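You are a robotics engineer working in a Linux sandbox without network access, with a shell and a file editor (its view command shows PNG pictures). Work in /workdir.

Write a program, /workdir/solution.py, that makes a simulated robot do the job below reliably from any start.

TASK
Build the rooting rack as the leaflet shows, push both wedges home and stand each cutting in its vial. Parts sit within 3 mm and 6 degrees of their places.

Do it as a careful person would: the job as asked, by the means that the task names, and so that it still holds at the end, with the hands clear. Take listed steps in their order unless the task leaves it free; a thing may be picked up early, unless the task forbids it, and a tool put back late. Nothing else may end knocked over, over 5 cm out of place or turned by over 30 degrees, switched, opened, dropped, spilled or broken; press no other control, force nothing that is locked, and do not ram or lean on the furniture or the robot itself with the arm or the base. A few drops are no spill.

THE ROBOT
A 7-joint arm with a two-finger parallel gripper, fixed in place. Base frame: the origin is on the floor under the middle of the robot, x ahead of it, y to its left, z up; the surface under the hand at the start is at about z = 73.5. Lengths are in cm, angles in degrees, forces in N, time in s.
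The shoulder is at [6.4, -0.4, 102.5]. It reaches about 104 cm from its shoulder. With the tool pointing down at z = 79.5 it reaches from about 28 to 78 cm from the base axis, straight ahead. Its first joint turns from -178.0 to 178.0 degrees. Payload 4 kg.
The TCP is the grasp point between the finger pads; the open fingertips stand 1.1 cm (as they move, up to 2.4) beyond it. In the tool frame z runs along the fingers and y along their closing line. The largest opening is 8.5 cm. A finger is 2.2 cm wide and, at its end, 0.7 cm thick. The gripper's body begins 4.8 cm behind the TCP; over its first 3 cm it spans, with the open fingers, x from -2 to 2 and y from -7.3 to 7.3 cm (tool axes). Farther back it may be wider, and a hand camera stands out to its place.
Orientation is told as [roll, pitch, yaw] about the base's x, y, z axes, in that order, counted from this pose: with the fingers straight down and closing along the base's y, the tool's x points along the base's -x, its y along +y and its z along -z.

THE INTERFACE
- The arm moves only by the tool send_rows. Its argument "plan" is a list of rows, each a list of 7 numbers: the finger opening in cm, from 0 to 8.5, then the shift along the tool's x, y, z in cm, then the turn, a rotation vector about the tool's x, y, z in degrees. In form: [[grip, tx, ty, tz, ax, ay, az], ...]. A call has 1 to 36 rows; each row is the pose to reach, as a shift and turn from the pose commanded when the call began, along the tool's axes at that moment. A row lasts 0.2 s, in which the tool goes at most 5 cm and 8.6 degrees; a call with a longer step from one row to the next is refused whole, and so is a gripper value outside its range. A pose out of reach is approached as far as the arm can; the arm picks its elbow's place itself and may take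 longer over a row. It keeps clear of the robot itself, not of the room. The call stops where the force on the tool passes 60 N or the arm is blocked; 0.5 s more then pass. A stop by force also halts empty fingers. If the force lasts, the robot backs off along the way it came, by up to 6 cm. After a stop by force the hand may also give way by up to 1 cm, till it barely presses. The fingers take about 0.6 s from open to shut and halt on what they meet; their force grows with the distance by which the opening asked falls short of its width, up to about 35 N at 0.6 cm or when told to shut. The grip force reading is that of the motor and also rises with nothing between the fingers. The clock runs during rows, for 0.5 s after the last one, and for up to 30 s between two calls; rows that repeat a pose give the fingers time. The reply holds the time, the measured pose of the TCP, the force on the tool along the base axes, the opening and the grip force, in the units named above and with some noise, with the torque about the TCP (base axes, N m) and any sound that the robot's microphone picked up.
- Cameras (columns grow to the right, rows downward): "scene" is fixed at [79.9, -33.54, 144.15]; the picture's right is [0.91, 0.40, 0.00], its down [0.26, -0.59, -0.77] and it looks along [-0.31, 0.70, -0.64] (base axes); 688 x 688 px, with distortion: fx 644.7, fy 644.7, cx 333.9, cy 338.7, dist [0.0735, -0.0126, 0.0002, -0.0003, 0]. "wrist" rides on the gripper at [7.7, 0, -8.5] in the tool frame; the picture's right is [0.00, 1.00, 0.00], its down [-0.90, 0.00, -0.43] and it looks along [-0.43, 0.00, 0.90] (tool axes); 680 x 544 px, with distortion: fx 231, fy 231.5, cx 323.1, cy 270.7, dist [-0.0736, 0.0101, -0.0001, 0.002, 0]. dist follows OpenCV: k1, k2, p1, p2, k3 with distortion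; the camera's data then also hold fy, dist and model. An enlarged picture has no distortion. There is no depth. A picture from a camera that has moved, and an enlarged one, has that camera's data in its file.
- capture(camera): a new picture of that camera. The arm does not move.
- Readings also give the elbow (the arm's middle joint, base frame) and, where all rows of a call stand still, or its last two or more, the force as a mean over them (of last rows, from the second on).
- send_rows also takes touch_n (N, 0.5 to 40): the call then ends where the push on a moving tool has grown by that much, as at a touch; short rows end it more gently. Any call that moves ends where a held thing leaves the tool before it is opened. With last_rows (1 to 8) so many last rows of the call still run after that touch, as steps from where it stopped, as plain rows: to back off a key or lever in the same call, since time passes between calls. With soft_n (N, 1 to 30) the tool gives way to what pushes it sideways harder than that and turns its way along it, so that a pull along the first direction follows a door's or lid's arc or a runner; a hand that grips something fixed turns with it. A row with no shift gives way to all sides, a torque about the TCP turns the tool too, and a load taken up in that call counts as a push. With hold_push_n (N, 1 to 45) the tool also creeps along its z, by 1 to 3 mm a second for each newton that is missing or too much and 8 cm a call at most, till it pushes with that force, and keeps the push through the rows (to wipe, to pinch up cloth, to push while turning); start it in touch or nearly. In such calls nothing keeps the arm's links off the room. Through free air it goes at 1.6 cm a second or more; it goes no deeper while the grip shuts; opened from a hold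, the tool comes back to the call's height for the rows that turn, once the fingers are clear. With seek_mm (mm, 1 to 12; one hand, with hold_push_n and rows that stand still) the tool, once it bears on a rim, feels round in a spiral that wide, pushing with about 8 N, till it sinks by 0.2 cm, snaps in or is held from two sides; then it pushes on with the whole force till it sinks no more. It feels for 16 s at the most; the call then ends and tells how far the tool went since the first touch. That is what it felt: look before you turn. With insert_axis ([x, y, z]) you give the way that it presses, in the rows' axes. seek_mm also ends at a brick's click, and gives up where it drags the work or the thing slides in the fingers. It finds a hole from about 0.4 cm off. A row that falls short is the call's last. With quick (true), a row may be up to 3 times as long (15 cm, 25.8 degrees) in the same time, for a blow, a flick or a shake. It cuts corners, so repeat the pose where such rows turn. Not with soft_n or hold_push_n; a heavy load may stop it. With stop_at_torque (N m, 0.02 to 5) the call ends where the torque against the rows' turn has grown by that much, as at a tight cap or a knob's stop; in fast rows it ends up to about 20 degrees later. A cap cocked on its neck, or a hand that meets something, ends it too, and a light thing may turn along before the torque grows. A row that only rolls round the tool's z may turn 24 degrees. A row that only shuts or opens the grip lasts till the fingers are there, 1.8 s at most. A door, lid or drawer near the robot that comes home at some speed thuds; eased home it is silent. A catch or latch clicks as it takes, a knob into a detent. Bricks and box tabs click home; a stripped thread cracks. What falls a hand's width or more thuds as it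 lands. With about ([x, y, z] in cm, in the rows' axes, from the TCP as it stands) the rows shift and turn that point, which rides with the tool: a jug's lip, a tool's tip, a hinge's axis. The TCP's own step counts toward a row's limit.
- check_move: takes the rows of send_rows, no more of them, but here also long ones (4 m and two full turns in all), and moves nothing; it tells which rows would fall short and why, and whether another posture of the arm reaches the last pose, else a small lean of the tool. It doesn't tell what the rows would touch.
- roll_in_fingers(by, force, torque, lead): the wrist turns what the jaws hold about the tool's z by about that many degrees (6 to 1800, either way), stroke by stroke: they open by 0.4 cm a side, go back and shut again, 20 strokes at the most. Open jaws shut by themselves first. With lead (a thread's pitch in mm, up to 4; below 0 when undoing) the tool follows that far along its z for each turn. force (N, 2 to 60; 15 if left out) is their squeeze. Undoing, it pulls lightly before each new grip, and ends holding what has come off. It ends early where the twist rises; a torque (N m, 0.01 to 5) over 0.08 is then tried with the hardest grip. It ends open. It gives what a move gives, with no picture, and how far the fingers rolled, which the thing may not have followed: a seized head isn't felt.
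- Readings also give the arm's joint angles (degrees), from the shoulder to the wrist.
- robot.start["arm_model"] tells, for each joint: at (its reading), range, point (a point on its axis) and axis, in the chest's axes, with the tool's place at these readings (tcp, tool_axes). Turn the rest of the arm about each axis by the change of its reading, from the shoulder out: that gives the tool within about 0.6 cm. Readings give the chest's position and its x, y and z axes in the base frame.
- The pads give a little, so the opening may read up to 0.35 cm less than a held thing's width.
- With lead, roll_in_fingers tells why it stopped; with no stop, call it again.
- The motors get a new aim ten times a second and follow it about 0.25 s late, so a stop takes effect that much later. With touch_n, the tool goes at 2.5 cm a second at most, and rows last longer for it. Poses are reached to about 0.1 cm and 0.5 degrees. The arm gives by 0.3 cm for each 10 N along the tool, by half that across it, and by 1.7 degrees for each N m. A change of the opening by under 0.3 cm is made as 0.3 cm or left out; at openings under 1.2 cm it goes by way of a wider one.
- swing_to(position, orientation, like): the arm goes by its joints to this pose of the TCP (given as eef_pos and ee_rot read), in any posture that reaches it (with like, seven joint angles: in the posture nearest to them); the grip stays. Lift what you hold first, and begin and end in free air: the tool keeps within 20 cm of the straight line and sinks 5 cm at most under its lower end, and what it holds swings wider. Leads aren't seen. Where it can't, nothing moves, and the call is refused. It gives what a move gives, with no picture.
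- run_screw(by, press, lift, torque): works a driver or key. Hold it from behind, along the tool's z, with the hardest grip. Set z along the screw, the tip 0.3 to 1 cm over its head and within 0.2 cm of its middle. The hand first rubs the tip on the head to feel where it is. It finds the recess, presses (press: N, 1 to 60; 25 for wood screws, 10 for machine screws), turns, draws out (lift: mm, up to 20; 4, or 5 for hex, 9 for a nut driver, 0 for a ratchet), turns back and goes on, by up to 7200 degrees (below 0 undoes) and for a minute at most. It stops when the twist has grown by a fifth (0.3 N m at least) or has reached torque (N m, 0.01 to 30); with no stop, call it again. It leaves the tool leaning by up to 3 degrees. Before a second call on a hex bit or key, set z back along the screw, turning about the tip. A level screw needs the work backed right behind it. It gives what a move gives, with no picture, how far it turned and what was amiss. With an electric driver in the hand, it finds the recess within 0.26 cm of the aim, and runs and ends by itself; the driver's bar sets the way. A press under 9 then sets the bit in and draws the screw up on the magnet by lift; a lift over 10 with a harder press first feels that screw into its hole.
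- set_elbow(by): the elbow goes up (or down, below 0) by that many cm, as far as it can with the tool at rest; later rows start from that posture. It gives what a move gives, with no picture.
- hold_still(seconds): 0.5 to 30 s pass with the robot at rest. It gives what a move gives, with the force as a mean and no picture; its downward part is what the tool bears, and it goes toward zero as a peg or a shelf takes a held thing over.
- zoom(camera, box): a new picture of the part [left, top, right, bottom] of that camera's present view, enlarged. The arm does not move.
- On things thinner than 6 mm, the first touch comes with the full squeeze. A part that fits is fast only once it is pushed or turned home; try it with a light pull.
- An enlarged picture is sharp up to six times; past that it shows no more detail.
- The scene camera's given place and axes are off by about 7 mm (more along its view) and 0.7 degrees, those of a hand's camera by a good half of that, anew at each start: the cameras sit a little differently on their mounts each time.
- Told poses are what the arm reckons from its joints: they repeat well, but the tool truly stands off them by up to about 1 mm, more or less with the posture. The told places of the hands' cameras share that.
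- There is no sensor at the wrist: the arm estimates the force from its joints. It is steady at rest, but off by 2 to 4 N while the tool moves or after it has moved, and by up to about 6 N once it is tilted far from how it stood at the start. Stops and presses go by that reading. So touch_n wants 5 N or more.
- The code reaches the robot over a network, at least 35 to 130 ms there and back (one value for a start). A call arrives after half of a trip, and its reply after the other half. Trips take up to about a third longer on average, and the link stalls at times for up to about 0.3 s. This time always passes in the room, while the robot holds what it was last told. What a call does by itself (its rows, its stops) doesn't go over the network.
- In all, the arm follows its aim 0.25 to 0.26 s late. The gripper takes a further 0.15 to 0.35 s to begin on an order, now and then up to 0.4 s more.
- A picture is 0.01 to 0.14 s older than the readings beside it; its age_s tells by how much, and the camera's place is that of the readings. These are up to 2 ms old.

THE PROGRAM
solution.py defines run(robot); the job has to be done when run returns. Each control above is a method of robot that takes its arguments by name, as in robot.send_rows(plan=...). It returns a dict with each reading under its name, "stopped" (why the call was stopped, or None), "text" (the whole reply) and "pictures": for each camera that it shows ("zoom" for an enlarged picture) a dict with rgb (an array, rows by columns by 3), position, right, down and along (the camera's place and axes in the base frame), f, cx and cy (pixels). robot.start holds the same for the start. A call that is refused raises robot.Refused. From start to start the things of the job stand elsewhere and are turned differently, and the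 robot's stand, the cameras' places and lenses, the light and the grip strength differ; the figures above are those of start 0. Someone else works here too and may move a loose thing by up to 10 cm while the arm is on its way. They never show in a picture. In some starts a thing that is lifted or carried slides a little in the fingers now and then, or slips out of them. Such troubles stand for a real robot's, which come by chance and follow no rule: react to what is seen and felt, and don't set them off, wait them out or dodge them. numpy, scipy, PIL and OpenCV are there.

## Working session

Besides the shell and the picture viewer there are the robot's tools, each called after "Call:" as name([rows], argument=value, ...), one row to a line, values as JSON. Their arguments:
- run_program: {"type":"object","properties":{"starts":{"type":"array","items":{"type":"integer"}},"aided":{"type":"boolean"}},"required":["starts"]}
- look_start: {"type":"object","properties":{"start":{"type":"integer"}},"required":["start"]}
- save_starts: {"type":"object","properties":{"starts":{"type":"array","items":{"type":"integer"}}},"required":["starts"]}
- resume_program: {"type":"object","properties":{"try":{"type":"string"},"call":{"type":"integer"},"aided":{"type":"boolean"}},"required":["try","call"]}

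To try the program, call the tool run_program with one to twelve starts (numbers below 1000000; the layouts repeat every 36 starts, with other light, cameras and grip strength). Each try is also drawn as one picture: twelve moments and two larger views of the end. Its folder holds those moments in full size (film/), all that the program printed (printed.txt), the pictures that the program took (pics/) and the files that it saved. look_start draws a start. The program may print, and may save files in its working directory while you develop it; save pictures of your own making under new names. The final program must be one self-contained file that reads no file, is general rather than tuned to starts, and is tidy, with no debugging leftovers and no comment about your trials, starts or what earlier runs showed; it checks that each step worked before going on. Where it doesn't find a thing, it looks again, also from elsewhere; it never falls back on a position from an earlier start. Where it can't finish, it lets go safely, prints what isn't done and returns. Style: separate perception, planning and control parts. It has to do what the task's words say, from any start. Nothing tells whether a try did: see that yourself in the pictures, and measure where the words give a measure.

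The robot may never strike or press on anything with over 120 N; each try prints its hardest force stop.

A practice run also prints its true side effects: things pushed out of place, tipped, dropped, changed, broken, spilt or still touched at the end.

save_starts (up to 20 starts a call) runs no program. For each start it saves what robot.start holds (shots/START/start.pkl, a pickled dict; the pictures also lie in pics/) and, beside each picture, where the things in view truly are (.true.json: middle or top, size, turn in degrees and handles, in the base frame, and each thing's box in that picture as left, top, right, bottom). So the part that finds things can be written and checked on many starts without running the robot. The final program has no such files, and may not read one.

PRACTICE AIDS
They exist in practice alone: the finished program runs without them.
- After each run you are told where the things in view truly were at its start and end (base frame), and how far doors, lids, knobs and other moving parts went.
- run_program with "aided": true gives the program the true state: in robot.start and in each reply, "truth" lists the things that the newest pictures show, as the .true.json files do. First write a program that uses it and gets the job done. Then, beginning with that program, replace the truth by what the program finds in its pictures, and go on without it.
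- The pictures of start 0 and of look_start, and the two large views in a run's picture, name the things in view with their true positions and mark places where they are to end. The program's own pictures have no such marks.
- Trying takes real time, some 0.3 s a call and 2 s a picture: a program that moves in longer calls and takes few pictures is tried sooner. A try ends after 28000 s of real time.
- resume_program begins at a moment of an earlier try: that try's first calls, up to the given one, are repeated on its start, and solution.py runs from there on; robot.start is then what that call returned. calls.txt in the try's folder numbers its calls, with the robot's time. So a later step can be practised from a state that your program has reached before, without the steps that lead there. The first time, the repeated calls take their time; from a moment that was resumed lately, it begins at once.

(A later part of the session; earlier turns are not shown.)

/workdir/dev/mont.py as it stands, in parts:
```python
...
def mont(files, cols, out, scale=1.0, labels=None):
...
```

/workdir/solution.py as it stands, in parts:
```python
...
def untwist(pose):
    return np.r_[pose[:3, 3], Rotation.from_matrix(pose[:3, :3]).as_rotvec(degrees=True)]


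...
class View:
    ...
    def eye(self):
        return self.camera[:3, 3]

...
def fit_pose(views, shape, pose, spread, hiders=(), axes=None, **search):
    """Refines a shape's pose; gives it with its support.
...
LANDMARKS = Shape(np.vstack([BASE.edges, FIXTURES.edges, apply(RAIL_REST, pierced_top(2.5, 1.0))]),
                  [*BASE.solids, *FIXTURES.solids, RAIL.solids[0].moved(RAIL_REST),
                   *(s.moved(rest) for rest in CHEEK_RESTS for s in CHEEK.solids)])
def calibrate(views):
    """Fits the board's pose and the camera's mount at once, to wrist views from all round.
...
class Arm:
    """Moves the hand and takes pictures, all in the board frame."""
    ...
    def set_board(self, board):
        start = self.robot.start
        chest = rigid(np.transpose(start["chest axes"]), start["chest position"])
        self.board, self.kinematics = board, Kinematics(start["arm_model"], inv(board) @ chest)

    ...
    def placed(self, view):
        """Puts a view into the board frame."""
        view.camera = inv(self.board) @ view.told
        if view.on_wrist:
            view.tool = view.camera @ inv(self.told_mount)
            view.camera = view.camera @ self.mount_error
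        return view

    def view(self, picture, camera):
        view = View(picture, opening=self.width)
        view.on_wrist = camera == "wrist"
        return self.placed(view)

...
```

```bash
cd /workdir; cat src/30_kinematics.py src/32_paths.py src/40_control.py; cat exp/e4.py; cat dev/build.sh dev/tab.py dev/mont.py
```

```text
# ==================================================================================================
# Planning: the arm's postures and paths
# ==================================================================================================

class Kinematics:
    """The arm's joints in the board frame. Every method works on many postures at once."""

    MARGIN = np.array([10, 8, 10, 6, 12, 6, 12])

    def __init__(self, model, chest):
        self.at, limits = np.array(model["at"]), np.array(model["range"])
        self.low, self.high = limits[:, 0] + self.MARGIN, limits[:, 1] - self.MARGIN
        self.low[3] = 14  # short of a straight elbow, where the arm loses its way
        self.points, self.axes = apply(chest, model["point"]), unit(model["axis"]) @ chest[:3, :3].T
        tool_axes = Rotation.from_matrix(np.transpose(model["tool_axes"])).as_matrix()
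        self.tool = chest @ rigid(tool_axes, model["tcp"])
        self.shoulder, self.ahead = self.points[1], bearing(chest[:3, 0])

    def forward(self, q):
        """The tool's poses, and a point on each joint's axis with that axis."""
        poses, points, axes = np.tile(np.eye(4), (len(q), 1, 1)), [], []
        for point, axis, angle in zip(self.points, self.axes, np.radians(q - self.at).T):
            points.append(poses[:, :3, :3] @ point + poses[:, :3, 3])
            axes.append(poses[:, :3, :3] @ axis)
            joint = np.tile(np.eye(4), (len(q), 1, 1))
            joint[:, :3, :3] = Rotation.from_rotvec(angle[:, None] * axis).as_matrix()
            joint[:, :3, 3] = point - joint[:, :3, :3] @ point
            poses = poses @ joint
        return poses @ self.tool, np.stack(points, 1), np.stack(axes, 1)

    def follow(self, goals, q, steps=12, limited=True):
        """The postures near q, with the same elbow swivel, that come nearest to the goals."""
        q, lever = np.array(q, float), 20.0
        for _ in range(steps):
            poses, points, axes = self.forward(q)
            spin = Rotation.from_matrix(goals[:, :3, :3] @ poses[:, :3, :3].transpose(0, 2, 1))
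            error = np.hstack([goals[:, :3, 3] - poses[:, :3, 3], lever * spin.as_rotvec()])
            rates = np.concatenate([np.cross(axes, poses[:, None, :3, 3] - points), lever * axes], 2)
            rates[:, 2] = 0
            damped = rates.transpose(0, 2, 1) @ rates + np.eye(6)
            step = np.degrees(rates @ np.linalg.solve(damped, error[..., None]))[..., 0]
            q += step * np.minimum(1, 35 / (np.abs(step).max(1, keepdims=True) + 1e-9))
            q = np.clip(q, self.low, self.high) if limited else (q + 180) % 360 - 180
        return q, norm(error, axis=1) < 0.1

    def solve(self, goals, swivel=0.0):
        """Elbow-up postures for the goals, with the forearm rolled least, and which are valid."""
        wrists = goals[:, :3, 3] - 31 * goals[:, :3, 2] - self.shoulder
        q = np.tile([0.0, 30, swivel, 85, 0, 60, 0], (len(goals), 1))
        q[:, 0] = (bearing(wrists.T) - self.ahead + 180) % 360 - 180
        q[:, 6] = (bearing(goals[:, :3, 0].T) - bearing(wrists.T) + 180) % 360 - 180
        q, valid = self.follow(goals, q, 22, limited=False)
        return q, valid & self.allowed(q)

    def allowed(self, q):
        return ((q >= self.low) & (q <= self.high)).all(1) & (q[:, 1] > -35)

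    def strain(self, q):
        """Grows as joints near their limits."""
        room = np.minimum(q - self.low, self.high - q)
        return (np.maximum(0, 1 - room / 25) ** 2).sum(1)


def clearance(points, solids, most=2.0):
    """For each set of points, its least distance from the solids, up to a cap."""
    least = np.full(len(points), most)
    owner, points = np.repeat(np.arange(len(points)), points.shape[1]), points.reshape(-1, 3)
    low, high = points.min(0), points.max(0)
    for solid in solids:
        centre, reach = solid.pose[:3, 3], np.abs(solid.pose[:3, :3]) @ solid.half + most
        if (centre + reach > low).all() and (centre - reach < high).all():
            near = np.flatnonzero(points[:, 2] < centre[2] + reach[2])
            for axis in (0, 1):
                near = near[np.abs(points[near, axis] - centre[axis]) < reach[axis]]
            np.minimum.at(least, owner[near], solid.distance(points[near]))
    return least


def carried(poses, points):
    """The points, given in the tool frame, at each of the tool's poses."""
    return points @ poses[:, :3, :3].transpose(0, 2, 1) + poses[:, None, :3, 3]


def arm_clearance(kinematics, q, solids):
    """How far forearm and wrist stay from the solids."""
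    poses, joints, _ = kinematics.forward(q)
    wrist = joints[:, 5, None]
    ends = np.stack([joints[:, 3], poses[:, :3, 3] - 22 * poses[:, :3, 2]], 1)
    spine = np.hstack([wrist + share * (ends - wrist) for share in (0, 0.3, 0.6, 1)])
    return clearance(spine, solids, 8.0) - 5.5


def between(*postures):
    """Closely spaced postures along straight lines in joint space."""
    legs = [np.linspace(a, b, int(np.abs((b - a) * (2, 2, 1, 2, 1, 1, 1)).max() / 6) + 2)[1:]
            for a, b in zip(postures, postures[1:])]
    return np.vstack(legs)


def plan_route(kinematics, start, goal, points, solids):
    """Postures from start to goal, as low as keeps the points (tool frame) clear; or None."""
    ends = np.array([start, goal])
    poses = kinematics.forward(ends)[0]
    tight = clearance(carried(poses, points), solids, 2.5) - 0.2
    inward = unit((kinematics.shoulder - poses[:, :3, 3]) * (1, 1, 0))
    for level in (None, 16, 20, 24, 28, 33, 38):
        route = between(start, goal)
        if level is not None:
            lifted = poses.copy()
            lifted[:, 2, 3] = np.maximum(poses[:, 2, 3] + 1, level)
            above, reached = kinematics.follow(lifted, ends)
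            lifted[~reached, :3, 3] += (0.4 * (lifted - poses)[:, 2, 3, None] * inward)[~reached]
            route = between(start, *kinematics.follow(lifted, above)[0], goal)
        along = kinematics.forward(route)[0]
        moved = norm(along[:, None, :3, 3] - poses[:, :3, 3], axis=2)
        needed = np.minimum(2.3, (tight + 0.1 * np.maximum(0, moved - 3)).min(1))
        if ((clearance(carried(along, points), solids, 2.5) >= needed).all()
                and arm_clearance(kinematics, route, solids).min() > 0):
            return route
    return None


def leaning(position, side, lean):
    """A tool pose with the camera towards the given bearing and the fingers leaning away from it."""
    return frame(position, -Z - np.tan(np.radians(lean)) * heading(side), heading(side))


def nearest_posture(kinematics, goal):
    q = kinematics.solve(goal[None])[0]
    return kinematics.follow(goal[None], np.clip(q, kinematics.low, kinematics.high))[0][0]


# ==================================================================================================
# Control
# ==================================================================================================

FINGERS_DOWN = np.diag([-1.0, 1.0, -1.0])


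class Setback(Exception):
    """A step did not work out; the job looks again and retries."""


def told_tool(reading):
    rotation = Rotation.from_euler("xyz", reading["ee_rot"], degrees=True).as_matrix()
    return rigid(rotation @ FINGERS_DOWN, reading["eef_pos"])


class Arm:
    """Moves the hand and takes pictures, all in the board frame."""

    def __init__(self, robot):
        self.robot, self.reading, self.opening = robot, robot.start, 8.5
        self.told_mount = inv(told_tool(robot.start)) @ told_camera(robot.start["pictures"]["wrist"])
        self.mount_error = np.eye(4)
        self.set_board(np.eye(4))

    def set_board(self, board):
        start = self.robot.start
        chest = rigid(np.transpose(start["chest axes"]), start["chest position"])
        self.board, self.kinematics = board, Kinematics(start["arm_model"], inv(board) @ chest)

    @property
    def tool(self):
        return inv(self.board) @ told_tool(self.reading)

    @property
    def joints(self):
        return np.array(self.reading["joint angles"])

    @property
    def width(self):
        return self.reading["grip_width"]

    @property
    def force(self):
        return self.board[:3, :3].T @ self.reading.get("mean force", self.reading["force"])

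    def placed(self, view):
        """Puts a view into the board frame."""
        view.camera = inv(self.board) @ view.told
        if view.on_wrist:
            view.tool = view.camera @ inv(self.told_mount)
            view.camera = view.camera @ self.mount_error
        return view

    def view(self, picture, camera):
        view = View(picture, opening=self.width)
        view.on_wrist = camera == "wrist"
        return self.placed(view)

    def look(self, camera="wrist"):
        return self.view(self.robot.capture(camera=camera)["pictures"][camera], camera)

    def send(self, steps, **options):
        """Sends rows; tells why they were stopped, if they were."""
        plan = [[float(self.opening), *map(float, step)] for step in steps]
        self.reading = self.robot.send_rows(plan=plan, **options)
        return self.reading["stopped"]

    def trace(self, poses, stride=4.0, **options):
        """Takes the tool through closely spaced poses; tells why it was stopped, if it was."""
        poses = list(poses)
        while poses:
            origin, steps = inv(self.tool), [np.zeros(6)]
            while poses and len(steps) < 30 and norm(steps[-1][3:]) < 130:
                step = untwist(origin @ poses.pop(0))
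                change = step - steps[-1]
                count = int(max(norm(change[:3]) / stride, norm(change[3:]) / 8.2)) + 1
                steps += list(np.linspace(steps[-1], step, count + 1)[1:])
            stopped = self.send(steps[1:], **options)
            if stopped:
                return stopped
        return None

    def glide(self, goal, stride=2.0, **options):
        """Moves in a straight line."""
        start = self.tool
        step = untwist(inv(start) @ goal)
        count = int(max(norm(step[:3]) / stride, norm(step[3:]) / 5)) + 1
        return self.trace([start @ twist(step * (k + 1) / count) for k in range(count)], **options)

    def grip(self, opening):
        self.opening = opening
        self.send([np.zeros(6)])
        return self.width

    def swing(self, goal, posture):
        told = self.board @ goal
        angles = Rotation.from_matrix(told[:3, :3] @ FINGERS_DOWN).as_euler("xyz", degrees=True)
        self.reading = self.robot.swing_to(position=told[:3, 3].tolist(),
                                           orientation=angles.tolist(), like=posture.tolist())
        return self.reading["stopped"]


import pickle, time
SURVEY = [((20, -11, 22), 180, 12), ((-8, -11, 23), 180, 20), ((-30, -8, 22), 90, -10), ((0,-5,22),90,-62),
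          ((0, -8, 22), 90, -10), ((31, -8, 20), 90, -10), ((8, -11, 23), 0, 20), ((-22, -9, 22), 0, 12)]
def run(robot):
    arm=Arm(robot); st=robot.start
    arm.set_board(guess_board([arm.view(st['pictures'][c],c) for c in ('scene','wrist')]))
    solids=[box(span(50),(-28,22),(-5,13)), box(span(50),(0,40),(-1,0)).moved(shift(0,10,0)@turn(X,60))]
    pics=[]; truth={}; views=[]
    order=SURVEY if arm.joints[6]>0 else SURVEY[::-1]
    for p,side,lean in order:
        G=leaning(p,side,lean); q=nearest_posture(arm.kinematics,G); t=time.time()
        route=plan_route(arm.kinematics,arm.joints,q,hand_skin(8.5),solids); t1=time.time()-t
        if route is None: print('no route'); continue
        poses=arm.kinematics.forward(route)[0]
        s=arm.trace([*poses,poses[-1]])
        print(s,len(route),round(t1,2),round(time.time()-t,1),arm.reading['t'],np.round(gap(arm.tool,poses[-1]),1),np.round(gap(G,poses[-1]),1),(arm.joints-q).round())
        r=robot.capture(camera='wrist'); pics.append((r['pictures']['wrist'],{k:v for k,v in r.items() if k not in('pictures','truth')}))
        for x in r['truth']: truth[x['name'],tuple(x['centre'])]=x
        views.append(arm.view(r['pictures']['wrist'],'wrist'))
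    r=robot.capture(camera='scene')
    pickle.dump(dict(start=st,board=arm.board,pics=pics,scene=r['pictures']['scene'],truth=list(truth.values())),open('survey.pkl','wb'))
    print(list(pics[0][1]),[x for x in truth.values() if x['name']=='leaflet'])
#!/bin/bash
cd /workdir
cat src/*.py "$@" > solution.py
python3 -c "import ast;ast.parse(open('solution.py').read())"
import json, numpy as np, pickle, sys
def things(s):
    out={}
    T=[]
    for c in ('scene','wrist'):
        for t in json.load(open(f'shots/{s}/pics/000_{c}.true.json'))['things']:
            k=(t['name'],tuple(t['centre']))
            if k not in out: out[k]=1; T.append(t)
    return T
def base(T):
    w=[t for t in T if t['name']=='top rail'][0]
    a=np.radians(w['yaw']); c=np.array(w['centre'])+np.array([-np.sin(a)*17.5,np.cos(a)*17.5,-0.7])
    return {'centre':c.round(2).tolist(),'yaw':w['yaw']}
if __name__=='__main__':
  for s in range(26):
    T=things(s)
    st=pickle.load(open(f'shots/{s}/start.pkl','rb'))
    b=base(T)
    a=np.radians(b['yaw']); R=np.array([[np.cos(a),np.sin(a)],[-np.sin(a),np.cos(a)]]); c=np.array(b['centre'][:2])
    f=lambda p:(R@(np.array(p[:2])-c)).round(1).tolist()
    print(s,'base',b['centre'],b['yaw'],'robot',f([0,0]),'chest',st['chest position'],'eef',st['eef_pos'],st['ee_rot'],'cam',f(st['pictures']['scene']['position']),round(st['pictures']['scene']['position'][2]), len(T))
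    if len(sys.argv)>1:
      line=''
      for t in sorted(T,key=lambda t:t['name']):
        if sys.argv[1]=='fix' and t['name'] in('side cheek','top rail','slate sign','work board') or sys.argv[1]=='loose' and t['name'] not in('side cheek','top rail','slate sign','work board','rooting rack base'):
          line+=f" {t['name'].split()[-1][:3] if 'cut' not in t['name'] else t['name'][:4]}{f(t['centre'])}z{t['centre'][2]-b['centre'][2]+1:.1f},y{(t['yaw']-b['yaw']+180)%360-180:.0f},t{t['tilt']}"
      print('   ',line.replace(', ',','))
import sys, cv2, numpy as np
def mont(files, cols, out, scale=1.0, labels=None):
    ims=[cv2.imread(f) if isinstance(f,str) else f for f in files]
    ims=[cv2.resize(i,None,fx=scale,fy=scale,interpolation=cv2.INTER_AREA if scale<1 else cv2.INTER_CUBIC) for i in ims]
    h=max(i.shape[0] for i in ims); w=max(i.shape[1] for i in ims)
    rows=(len(ims)+cols-1)//cols
    M=np.zeros((rows*h,cols*w,3),np.uint8)
    for k,i in enumerate(ims):
        if i.ndim==2: i=cv2.cvtColor(i,cv2.COLOR_GRAY2BGR)
        i=i.copy()
        if labels: cv2.putText(i,str(labels[k]),(5,18),0,0.6,(0,255,255),2)
        M[k//cols*h:k//cols*h+i.shape[0],k%cols*w:k%cols*w+i.shape[1]]=i
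    cv2.imwrite(out,M)
if __name__=='__main__':
    mont(sys.argv[4:],int(sys.argv[2]),sys.argv[1],float(sys.argv[3]))
```

View /workdir/start0/pics/000_scene.png

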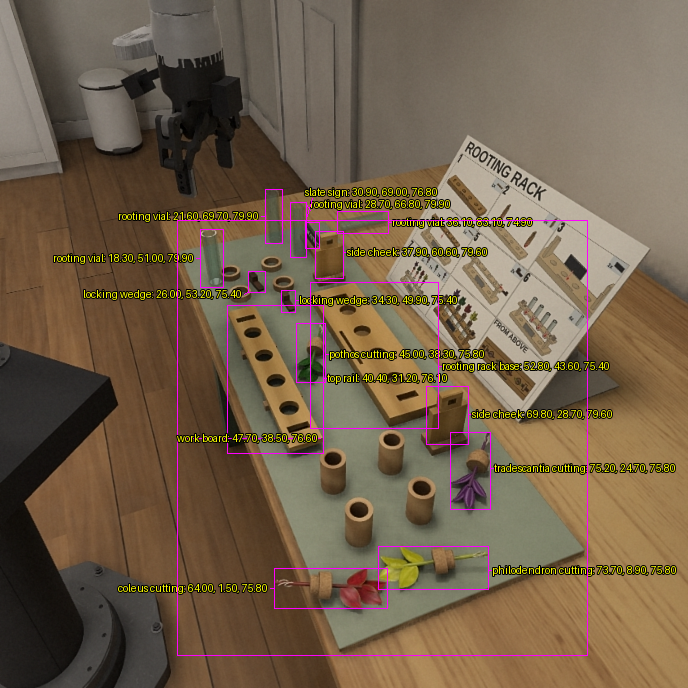

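```bash
cd /workdir; python3 dev/tab.py loose | cut -c1-420; ls runs runs/008_start0 runs/008_start0/pics
```

```text
0 base [52.77, 43.57, 75.4] -45.0 robot [-6.5, -68.1] chest [0.01, -0.01, 102.48] eef [34.36, 30.49, 108.84] [0.0, 0.0, 0.0] cam [73.7, -35.3] 144 16
     cole[37.7,-21.8]z1.4,y159,t98 wed[-25.7,-12.1]z1.0,y9,t0 wed[-17.5,-8.6]z1.0,y2,t0 phil[39.3,-9.7]z1.4,y-17,t98 poth[-1.8,-9.2]z1.4,y58,t98 via[-33.4,-0.6]z5.5,y-91,t0 via[-39.7,16.2]z0.5,y-179,t90 via[-40.5,-3.6]z5.5,y-109,t0 via[-29.6,-19.1]z5.5,y18,t0 trad[29.2,2.5]z1.4,y43,t93
1 base [53.2, -16.5, 75.4] -90.0 robot [-16.5, -53.2] chest [0.01, 0.0, 102.49] eef [26.21, -37.79, 107.52] [0.0, 0.0, 0.0] cam [-53.9, -54.7] 146 15
     cole[39.2,-6.3]z1.4,y4,t98 wed[-35.1,-1.6]z1.0,y-88,t0 wed[26.2,3.0]z1.0,y-74,t0 phil[31.8,-3.0]z1.4,y89,t98 poth[41.5,-14.1]z1.3,y112,t106 via[-27.6,-22.1]z5.5,y-51,t0 via[-40.2,-7.8]z5.5,y-134,t0 via[-30.3,15.9]z0.5,y179,t90 via[0.7,-10.8]z5.5,y-19,t0 trad[29.1,-18.5]z1.3,y-155,t103
2 base [49.27, 40.07, 75.4] -45.0 robot [-6.5, -63.2] chest [-0.02, 0.01, 102.49] eef [45.55, -6.09, 104.51] [0.0, 0.0, 0.0] cam [-38.1, -49.1] 162 14
     cole[39.5,-15.9]z1.4,y36,t98 wed[-35.5,-8.3]z1.0,y-92,t0 wed[11.9,7.8]z1.0,y-171,t0 phil[34.6,-22.2]z1.2,y-10,t115 poth[41.7,-9.9]z1.4,y55,t102 via[-19.4,-10.4]z5.5,y118,t0 via[-31.9,-2.6]z5.5,y-102,t0 via[-26.4,-10.6]z5.5,y140,t0 via[-38.1,-14.3]z5.5,y-167,t0 trad[26.7,9.6]z0.6,y-16,t87
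3 base [56.27, 32.97, 75.4] -45.0 robot [-16.5, -63.1] chest [0.01, 0.01, 102.45] eef [52.54, -13.9, 102.99] [0.0, 0.0, 0.0] cam [-93.4, -54.4] 164 14
     cole[9.3,-8.7]z1.4,y78,t98 wed[-37.8,-20.5]z1.0,y-19,t0 wed[41.9,-11.3]z1.0,y-57,t0 phil[37.5,-19.5]z1.4,y87,t98 poth[32.0,-1.6]z1.4,y131,t98 via[-34.2,-1.4]z5.5,y-3,t0 via[-9.3,7.7]z5.5,y52,t0 via[-14.5,-10.6]z5.5,y136,t0 via[-0.4,8.1]z5.5,y-1,t0 trad[25.5,-21.2]z1.4,y-97,t93
4 base [53.2, -11.5, 75.4] -90.0 robot [-11.5, -53.2] chest [0.01, -0.0, 102.49] eef [47.0, 11.87, 106.77] [0.0, 0.1, 0.1] cam [112.9, -55.3] 214 16
     cole[19.0,-11.7]z1.4,y178,t98 wed[6.4,7.9]z1.0,y-3,t0 wed[-20.0,-21.0]z1.0,y-91,t0 phil[40.6,-6.2]z1.4,y-66,t98 poth[37.1,0.9]z1.4,y-151,t98 via[-41.0,-14.7]z5.5,y-165,t0 via[-35.8,-7.1]z5.5,y77,t0 via[-41.2,5.4]z5.5,y95,t0 via[-29.1,-2.0]z5.5,y107,t0 trad[37.1,-16.1]z1.4,y45,t93
5 base [49.27, 47.17, 75.4] -45.0 robot [-1.5, -68.2] chest [0.0, -0.01, 102.47] eef [48.82, 4.98, 99.43] [0.0, 0.0, 0.0] cam [-93.1, -60.6] 171 15
     cole[22.8,-21.8]z1.4,y114,t98 wed[-2.8,-9.5]z1.0,y-77,t0 wed[39.5,-17.3]z1.0,y0,t0 phil[39.7,-1.9]z1.4,y179,t98 poth[2.8,-10.4]z1.4,y126,t98 via[-16.5,-10.8]z5.5,y101,t0 via[-23.1,-11.8]z5.5,y-180,t0 via[-20.4,-22.9]z5.5,y-145,t0 via[-42.4,-0.0]z5.5,y76,t0 trad[29.1,4.6]z1.4,y-29,t93
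6 base [42.17, 32.97, 75.4] -45.0 robot [-6.5, -53.1] chest [-0.01, 0.01, 102.49] eef [45.9, -2.98, 108.59] [-0.1, 0.0, 0.1] cam [-73.2, -35.8] 140 14
     cole[22.7,-20.1]z1.4,y-55,t99 wed[-35.8,10.9]z-0.3,y1,t90 wed[20.5,-10.3]z1.0,y-57,t0 phil[28.5,-6.3]z1.4,y-18,t98 poth[42.4,-17.9]z1.3,y87,t108 via[2.4,-8.2]z5.5,y175,t0 via[-10.5,-10.5]z5.5,y-134,t0 via[0.6,7.9]z5.5,y77,t0 via[-9.5,8.0]z5.5,y-157,t0 trad[35.6,-7.6]z1.4,y-180,t93
7 base [49.27, 40.07, 75.4] -45.0 robot [-6.5, -63.2] chest [0.01, 0.0, 102.47] eef [45.15, -8.75, 106.91] [0.0, 0.0, 0.0] cam [-51.4, -52.6] 162 14
     cole[25.9,-11.8]z1.4,y-94,t96 wed[-40.9,-8.9]z1.0,y8,t0 wed[19.5,-21.2]z1.0,y-80,t0 phil[31.3,-20.0]z1.4,y59,t98 poth[41.3,-7.7]z1.4,y16,t98 via[-29.7,-21.5]z5.5,y158,t0 via[-39.3,-16.6]z5.5,y-59,t0 via[-18.7,-11.7]z5.5,y39,t0 via[-33.0,7.9]z5.5,y12,t0 trad[30.8,0.5]z1.4,y99,t97
8 base [49.27, 40.07, 75.4] -45.0 robot [-6.5, -63.2] chest [0.01, 0.0, 102.48] eef [32.57, 32.45, 102.02] [0.1, 0.0, 0.0] cam [83.9, -84.1] 154 16
     cole[32.0,3.1]z1.4,y-70,t98 wed[-40.7,-1.9]z1.0,y-22,t0 wed[8.5,6.8]z1.0,y-179,t0 phil[39.7,-4.6]z1.4,y164,t98 poth[19.8,-3.2]z1.7,y72,t78 via[-6.5,-8.9]z5.5,y-64,t0 via[-26.3,-9.6]z5.5,y147,t0 via[1.6,-11.7]z5.5,y33,t0 via[-37.5,-9.6]z5.5,y-135,t0 trad[23.5,8.8]z1.3,y-96,t99
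9 base [58.2, -1.5, 75.4] -90.0 robot [-1.5, -58.2] chest [-0.01, 0.02, 102.48] eef [42.58, -15.56, 107.45] [0.0, 0.0, 0.0] cam [55.2, -56.0] 152 16
     cole[27.7,-6.5]z1.4,y-147,t98 wed[-6.6,-11.0]z1.0,y127,t0 wed[34.9,-18.3]z1.0,y-72,t0 phil[39.9,-12.7]z1.4,y-6,t98 poth[2.2,-10.0]z1.4,y93,t98 via[-39.4,-15.9]z5.5,y165,t0 via[-27.7,16.2]z0.5,y2,t90 via[-25.9,-10.4]z5.5,y179,t0 via[-11.8,8.3]z5.5,y94,t0 trad[36.7,-3.3]z1.4,y-112,t93
10 base [49.27, 32.97, 75.4] -45.0 robot [-11.5, -58.2] chest [0.0, 0.01, 102.48] eef [40.27, 22.06, 107.38] [0.0, 0.0, 0.2] cam [69.8, -41.1] 139 16
     cole[27.7,6.7]z1.3,y-157,t107 wed[9.5,-22.7]z1.0,y-16,t0 wed[12.9,-11.6]z1.0,y96,t0 phil[26.1,-19.1]z1.4,y152,t98 poth[35.1,-9.0]z1.4,y-21,t98 via[-6.2,-11.8]z5.5,y-154,t0 via[-35.3,-6.3]z5.5,y-104,t0 via[6.4,-7.7]z5.5,y-5,t0 via[-26.2,-21.1]z5.5,y28,t0 trad[29.7,-2.2]z1.4,y-81,t93
11 base [52.77, 36.57, 75.4] -45.0 robot [-11.5, -63.2] chest [0.02, -0.01, 102.48] eef [45.23, -8.37, 107.44] [0.0, 0.0, 0.0] cam [61.6, -36.0] 160 14
     cole[20.7,-13.5]z1.6,y176,t84 wed[-5.9,7.5]z1.0,y-12,t0 wed[36.5,-22.0]z1.0,y99,t0 phil[1.8,-9.6]z1.4,y-108,t98 poth[34.9,-2.6]z1.4,y-80,t98 via[-37.3,-20.3]z5.5,y-25,t0 via[-36.2,-3.4]z5.5,y-39,t0 via[-14.9,-7.8]z5.5,y-91,t0 via[-20.4,8.0]z5.5,y104,t0 trad[31.0,4.1]z1.4,y-150,t97
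12 base [49.27, 47.17, 75.4] -45.0 robot [-1.5, -68.2] chest [-0.0, 0.01, 102.5] eef [19.95, 41.43, 100.53] [0.0, 0.0, 0.1] cam [38.8, -52.2] 166 16
     cole[28.1,-1.8]z1.4,y127,t98 wed[-25.9,-11.4]z1.0,y153,t0 wed[20.4,-4.6]z1.0,y124,t0 phil[37.5,-2.5]z1.4,y-90,t98 poth[28.8,-14.2]z1.4,y-172,t98 via[-20.4,-13.1]z5.5,y96,t0 via[-37.5,-7.5]z5.5,y154,t0 via[-21.7,7.6]z5.5,y-88,t0 via[-29.7,-1.9]z5.5,y-25,t0 trad[38.3,-17.5]z1.4,y6,t93
13 base [58.2, -6.5, 75.4] -90.0 robot [-6.5, -58.2] chest [0.0, -0.01, 102.46] eef [36.68, -37.45, 100.15] [0.0, 0.0, 0.1] cam [-51.0, -38.0] 163 15
     cole[18.9,-10.5]z1.4,y-105,t96 wed[-3.0,-9.5]z1.0,y32,t0 wed[19.6,7.9]z1.0,y21,t0 phil[33.3,-3.0]z1.4,y-72,t98 poth[27.1,2.8]z1.4,y17,t91 via[-33.3,-2.2]z5.5,y104,t0 via[-27.6,-3.3]z5.5,y113,t0 via[-11.5,-9.3]z5.5,y60,t0 via[-41.9,-5.5]z5.5,y149,t0 trad[9.6,-10.0]z1.4,y-112,t93
14 base [45.67, 36.47, 75.4] -45.0 robot [-6.5, -58.1] chest [-0.02, 0.0, 102.49] eef [44.48, 21.46, 102.66] [0.0, 0.0, 0.0] cam [-58.2, -67.3] 139 16
     cole[14.7,-9.6]z1.4,y61,t98 wed[-37.0,-6.5]z1.0,y28,t0 wed[3.7,-11.5]z1.0,y148,t0 phil[23.1,-20.6]z1.4,y-59,t100 poth[-6.9,-23.1]z1.4,y-87,t102 via[-29.9,7.2]z5.5,y79,t0 via[-23.3,8.1]z5.5,y33,t0 via[-35.5,-19.3]z5.5,y171,t0 via[-27.2,-13.7]z5.5,y63,t0 trad[38.4,-0.2]z1.4,y165,t93
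15 base [42.17, 40.07, 75.4] -45.0 robot [-1.5, -58.2] chest [-0.01, -0.01, 102.48] eef [35.56, 30.76, 102.61] [0.0, 0.0, 0.0] cam [-57.1, -51.7] 143 16
     cole[41.6,-12.8]z1.3,y75,t108 wed[-29.4,-20.3]z1.0,y173,t0 wed[0.1,-7.8]z1.0,y138,t0 phil[41.0,-19.9]z1.4,y-165,t98 poth[17.0,-7.1]z1.7,y29,t78 via[-24.4,16.1]z0.5,y-178,t90 via[-33.9,-14.2]z5.5,y10,t0 via[-19.0,-9.2]z5.5,y132,t0 via[-37.3,-21.7]z5.5,y149,t0 trad[24.3,8.6]z1.4,y79,t93
16 base [49.27, 32.97, 75.4] -45.0 robot [-11.5, -58.2] chest [-0.01, 0.02, 102.47] eef [42.76, 16.85, 107.97] [0.0, 0.1, 0.1] cam [-70.3, -35.7] 145 16
     cole[0.7,-9.0]z1.4,y106,t98 wed[-7.5,-9.0]z1.0,y-177,t0 wed[32.0,-1.7]z1.0,y-171,t0 phil[22.7,-21.2]z1.3,y28,t105 poth[35.8,-8.3]z1.4,y-26,t98 via[-36.6,-16.6]z5.5,y-153,t0 via[-41.1,1.2]z5.5,y98,t0 via[-27.0,-12.8]z5.5,y-165,t0 via[-31.8,-2.6]z5.5,y128,t0 trad[22.0,-11.6]z1.4,y91,t93
17 base [49.27, 32.97, 75.4] -45.0 robot [-11.5, -58.2] chest [0.01, 0.01, 102.49] eef [45.87, 14.2, 104.95] [0.0, 0.0, 0.0] cam [87.7, -71.4] 170 16
     cole[29.8,2.7]z1.4,y172,t98 wed[-5.9,-11.4]z1.0,y-17,t0 wed[31.7,-19.7]z1.0,y9,t0 phil[41.4,-10.4]z1.4,y148,t100 poth[1.5,-9.4]z1.4,y84,t98 via[-39.8,-17.0]z5.5,y95,t0 via[-34.5,-20.5]z5.5,y77,t0 via[-37.5,-1.3]z5.5,y-17,t0 via[-29.6,-3.0]z5.5,y-92,t0 trad[29.5,-10.8]z1.4,y-85,t93
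18 base [49.27, 32.97, 75.4] -45.0 robot [-11.5, -58.2] chest [0.01, -0.01, 102.48] eef [35.07, 29.7, 106.53] [-0.1, 0.1, 0.2] cam [78.9, -25.8] 136 16
     cole[27.5,-5.8]z1.4,y-136,t96 wed[-3.7,-10.6]z1.0,y-123,t0 wed[39.2,-6.5]z1.0,y41,t0 phil[31.0,0.5]z1.4,y-95,t95 poth[21.8,-20.9]z1.4,y92,t98 via[-38.1,-22.5]z5.5,y-72,t0 via[1.9,-8.7]z5.5,y94,t0 via[-24.0,-20.3]z5.5,y-110,t0 via[-37.5,-1.4]z5.5,y115,t0 trad[29.2,-21.9]z1.2,y-3,t114
19 base [43.57, -52.77, 75.4] -135.0 robot [-6.5, -68.1] chest [-0.01, -0.01, 102.46] eef [36.36, -24.21, 106.9] [-0.1, 0.0, 0.1] cam [61.9, -43.8] 154 16
     cole[33.4,-12.2]z1.4,y92,t98 wed[-25.9,-0.9]z1.0,y67,t0 wed[4.3,-10.8]z1.0,y167,t0 phil[34.5,-19.0]z1.4,y-70,t98 poth[-7.6,-8.2]z1.4,y-86,t98 via[-27.0,-21.7]z5.5,y-154,t0 via[-21.0,-13.2]z5.5,y62,t0 via[-41.6,-9.9]z5.5,y155,t0 via[-9.1,8.3]z5.5,y-93,t0 trad[34.8,2.9]z1.4,y-59,t93
20 base [56.27, 40.07, 75.4] -45.0 robot [-11.5, -68.1] chest [0.01, 0.0, 102.49] eef [41.66, 14.04, 102.22] [0.1, -0.1, 0.0] cam [-63.5, -53.4] 153 16
     cole[12.3,-10.3]z1.4,y-83,t98 wed[-28.6,-21.4]z1.0,y0,t0 wed[40.3,-15.2]z1.0,y31,t0 phil[28.2,5.9]z1.4,y-125,t99 poth[32.5,-19.9]z1.4,y83,t98 via[-34.9,-20.4]z5.5,y-58,t0 via[-24.3,-11.1]z5.5,y6,t0 via[-36.3,-14.6]z5.5,y-73,t0 via[-41.8,-3.0]z5.5,y-172,t0 trad[32.5,-4.0]z1.4,y79,t93
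21 base [42.17, 40.07, 75.4] -45.0 robot [-1.5, -58.2] chest [-0.01, -0.01, 102.47] eef [34.17, 29.84, 108.9] [0.0, 0.0, 0.0] cam [-58.9, -37.3] 149 16
     cole[17.4,-12.8]z1.4,y25,t101 wed[-30.1,-11.8]z1.0,y-108,t0 wed[-4.2,-8.2]z1.0,y133,t0 phil[41.6,-13.5]z1.4,y-169,t98 poth[36.3,-20.2]z1.4,y12,t102 via[5.8,-9.9]z5.5,y25,t0 via[-31.4,15.6]z0.5,y179,t90 via[-19.8,-4.2]z5.5,y-174,t0 via[-33.2,-2.0]z5.5,y38,t0 trad[36.1,-7.0]z1.4,y-179,t93
22 base [49.27, 47.17, 75.4] -45.0 robot [-1.5, -68.2] chest [0.01, -0.01, 102.49] eef [25.59, 39.31, 98.5] [0.0, 0.0, 0.1] cam [-111.6, -56.0] 207 16
     cole[3.5,-9.3]z1.4,y122,t98 wed[-22.3,-3.7]z1.0,y-3,t0 wed[12.8,-23.4]z1.0,y166,t0 phil[40.7,-15.7]z1.4,y-58,t98 poth[36.0,-0.7]z1.4,y-162,t98 via[-36.1,-19.4]z5.5,y-1,t0 via[-38.7,-13.7]z5.5,y-13,t0 via[-30.8,6.2]z5.5,y-80,t0 via[-33.5,-2.4]z5.5,y-83,t0 trad[27.9,3.4]z1.4,y-5,t93
23 base [38.67, 43.57, 75.4] -45.0 robot [3.5, -58.2] chest [-0.0, -0.0, 102.48] eef [44.86, 10.46, 109.52] [0.0, -0.1, -0.1] cam [-52.2, -48.6] 160 14
     cole[16.8,-12.1]z1.4,y91,t103 wed[-33.5,6.4]z1.0,y-171,t0 wed[26.4,7.8]z1.0,y153,t0 phil[28.3,-14.2]z1.4,y-164,t98 poth[41.4,-11.0]z1.4,y177,t98 via[-36.4,-16.9]z5.5,y-115,t0 via[-27.2,-8.2]z5.5,y-45,t0 via[-31.8,-23.2]z5.5,y-83,t0 via[-17.0,-9.1]z5.5,y-43,t0 trad[33.8,2.4]z1.4,y150,t93
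24 base [49.27, 32.97, 75.4] -45.0 robot [-11.5, -58.2] chest [0.01, 0.0, 102.47] eef [17.96, 42.35, 104.44] [0.0, 0.0, -0.1] cam [47.0, -51.2] 163 16
     cole[19.3,-8.5]z1.5,y-135,t87 wed[-38.7,-6.8]z1.0,y57,t0 wed[-15.4,-10.6]z1.0,y-98,t0 phil[35.3,-17.1]z1.4,y156,t98 poth[32.2,-0.4]z1.4,y113,t98 via[-38.5,-13.5]z5.5,y81,t0 via[-28.8,-3.1]z5.5,y-66,t0 via[-35.4,15.3]z0.5,y1,t90 via[0.5,-9.2]z5.5,y-141,t0 trad[25.2,-20.3]z1.4,y103,t93
25 base [40.07, -49.27, 75.4] -135.0 robot [-6.5, -63.2] chest [0.01, 0.0, 102.49] eef [33.07, -29.64, 105.46] [0.0, 0.0, 0.0] cam [79.2, -90.8] 217 16
     cole[28.4,4.1]z1.4,y-28,t98 wed[-39.0,-4.7]z1.0,y170,t0 wed[-9.2,8.5]z1.0,y-29,t0 phil[20.8,-11.3]z1.4,y-100,t98 poth[40.3,-20.2]z1.4,y-142,t98 via[-6.5,-9.4]z5.5,y24,t0 via[-27.6,-21.4]z5.5,y2,t0 via[-0.9,-11.2]z5.5,y-166,t0 via[-28.0,-3.2]z5.5,y17,t0 trad[33.3,-3.3]z1.4,y44,t93
runs:
002_start0
004_start8
005_start10
006_start10
007_start10
008_start0
008_start6

runs/008_start0:
calls.txt
film
film.png
pics
printed.txt
solution.py
survey.pkl

runs/008_start0/pics:
000_scene.json
000_scene.png
000_wrist.json
000_wrist.png
002_wrist.json
002_wrist.png
005_wrist.json
005_wrist.png
007_wrist.json
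007_wrist.png
010_wrist.json
010_wrist.png
012_wrist.json
012_wrist.png
015_wrist.json
015_wrist.png
017_wrist.json
017_wrist.png
020_wrist.json
020_wrist.png
021_scene.json
021_scene.png
```

```bash
cd /workdir; dev/build.sh; cat > dev/t_cal.py <<'EOF'
import sys, pickle, time, numpy as np, cv2
sys.path.insert(0,'/workdir'); sys.path.insert(0,'/workdir/dev')
from solution import *
from mont import mont
class R: pass
def load(path):
    d=pickle.load(open(path,'rb')); r=R(); r.start=d['start']; arm=Arm(r); arm.set_board(d['board'])
    views=[arm.view(p,'wrist') for p,_ in d['pics']]
    return d,arm,views
for path in sys.argv[1:]:
    d,arm,views=load(path); t=time.time()
    board,sup=fit_pose(views,LANDMARKS,np.eye(4),(1.2,1.2,0.4,0,0,1.2))
    print(untwist(board).round(2),round(sup,2),round(time.time()-t,1))
    arm.set_board(arm.board@board); [arm.placed(v) for v in views]
    for k in range(2):
        b,m,sup=calibrate(views)
        arm.set_board(arm.board@b); arm.mount_error=arm.mount_error@m; [arm.placed(v) for v in views]
        print(untwist(b).round(3),untwist(m).round(3),round(sup,2),round(time.time()-t,1))
    for v in views:
        p,s=fit_pose([v],LANDMARKS,np.eye(4),(.1,.1,.1,0,0,.2)); print('  ',untwist(p).round(3),round(s,2))
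    print(untwist(arm.board).round(2),[(x['centre'],x['yaw']) for x in d['truth'] if 'base' in x['name']])
    mont([cv2.cvtColor(v.rgb.astype(np.uint8),cv2.COLOR_RGB2BGR) for v in views[:6]],3,'view/a.png',0.9)
EOF
python3 dev/t_cal.py runs/008_start6/survey.pkl runs/008_start0/survey.pkl
```

```text
[ 1.36  1.05 -0.37  0.    0.   -1.03] 0.67 0.3Traceback (most recent call last):
  File "/workdir/dev/t_cal.py", line 16, in <module>
    b,m,sup=calibrate(views)
            ~~~~~~~~~^^^^^^^
  File "/workdir/solution.py", line 504, in calibrate
    x, support = align([sighting(view) for view in views], [0.4] * 10, LANDMARKS.contrast, 30, 4)
                 ~~~~~^^^^^^^^^^^^^^^^^^^^^^^^^^^^^^^^^^^^^^^^^^^^^^^^^^^^^^^^^^^^^^^^^^^^^^^^^^^
  File "/workdir/solution.py", line 401, in align
    scans = [scan_edges(view, curves, x, spread * narrow, contrast)
             ~~~~~~~~~~^^^^^^^^^^^^^^^^^^^^^^^^^^^^^^^^^^^^^^^^^^^^
  File "/workdir/solution.py", line 378, in scan_edges
    profile = sample(view.rgb, uv[:, :, None] + normal[:, :, None] * across[..., None]).mean(1)
              ~~~~~~^^^^^^^^^^^^^^^^^^^^^^^^^^^^^^^^^^^^^^^^^^^^^^^^^^^^^^^^^^^^^^^^^^^
  File "/workdir/solution.py", line 350, in sample
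    values = cv2.remap(image, padded, None, cv2.INTER_LINEAR, borderMode=cv2.BORDER_REPLICATE)
cv2.error: OpenCV(4.12.0) /io/opencv/modules/imgproc/src/imgwarp.cpp:1703: error: (-215:Assertion failed) !_map1.empty() in function 'remap'
```

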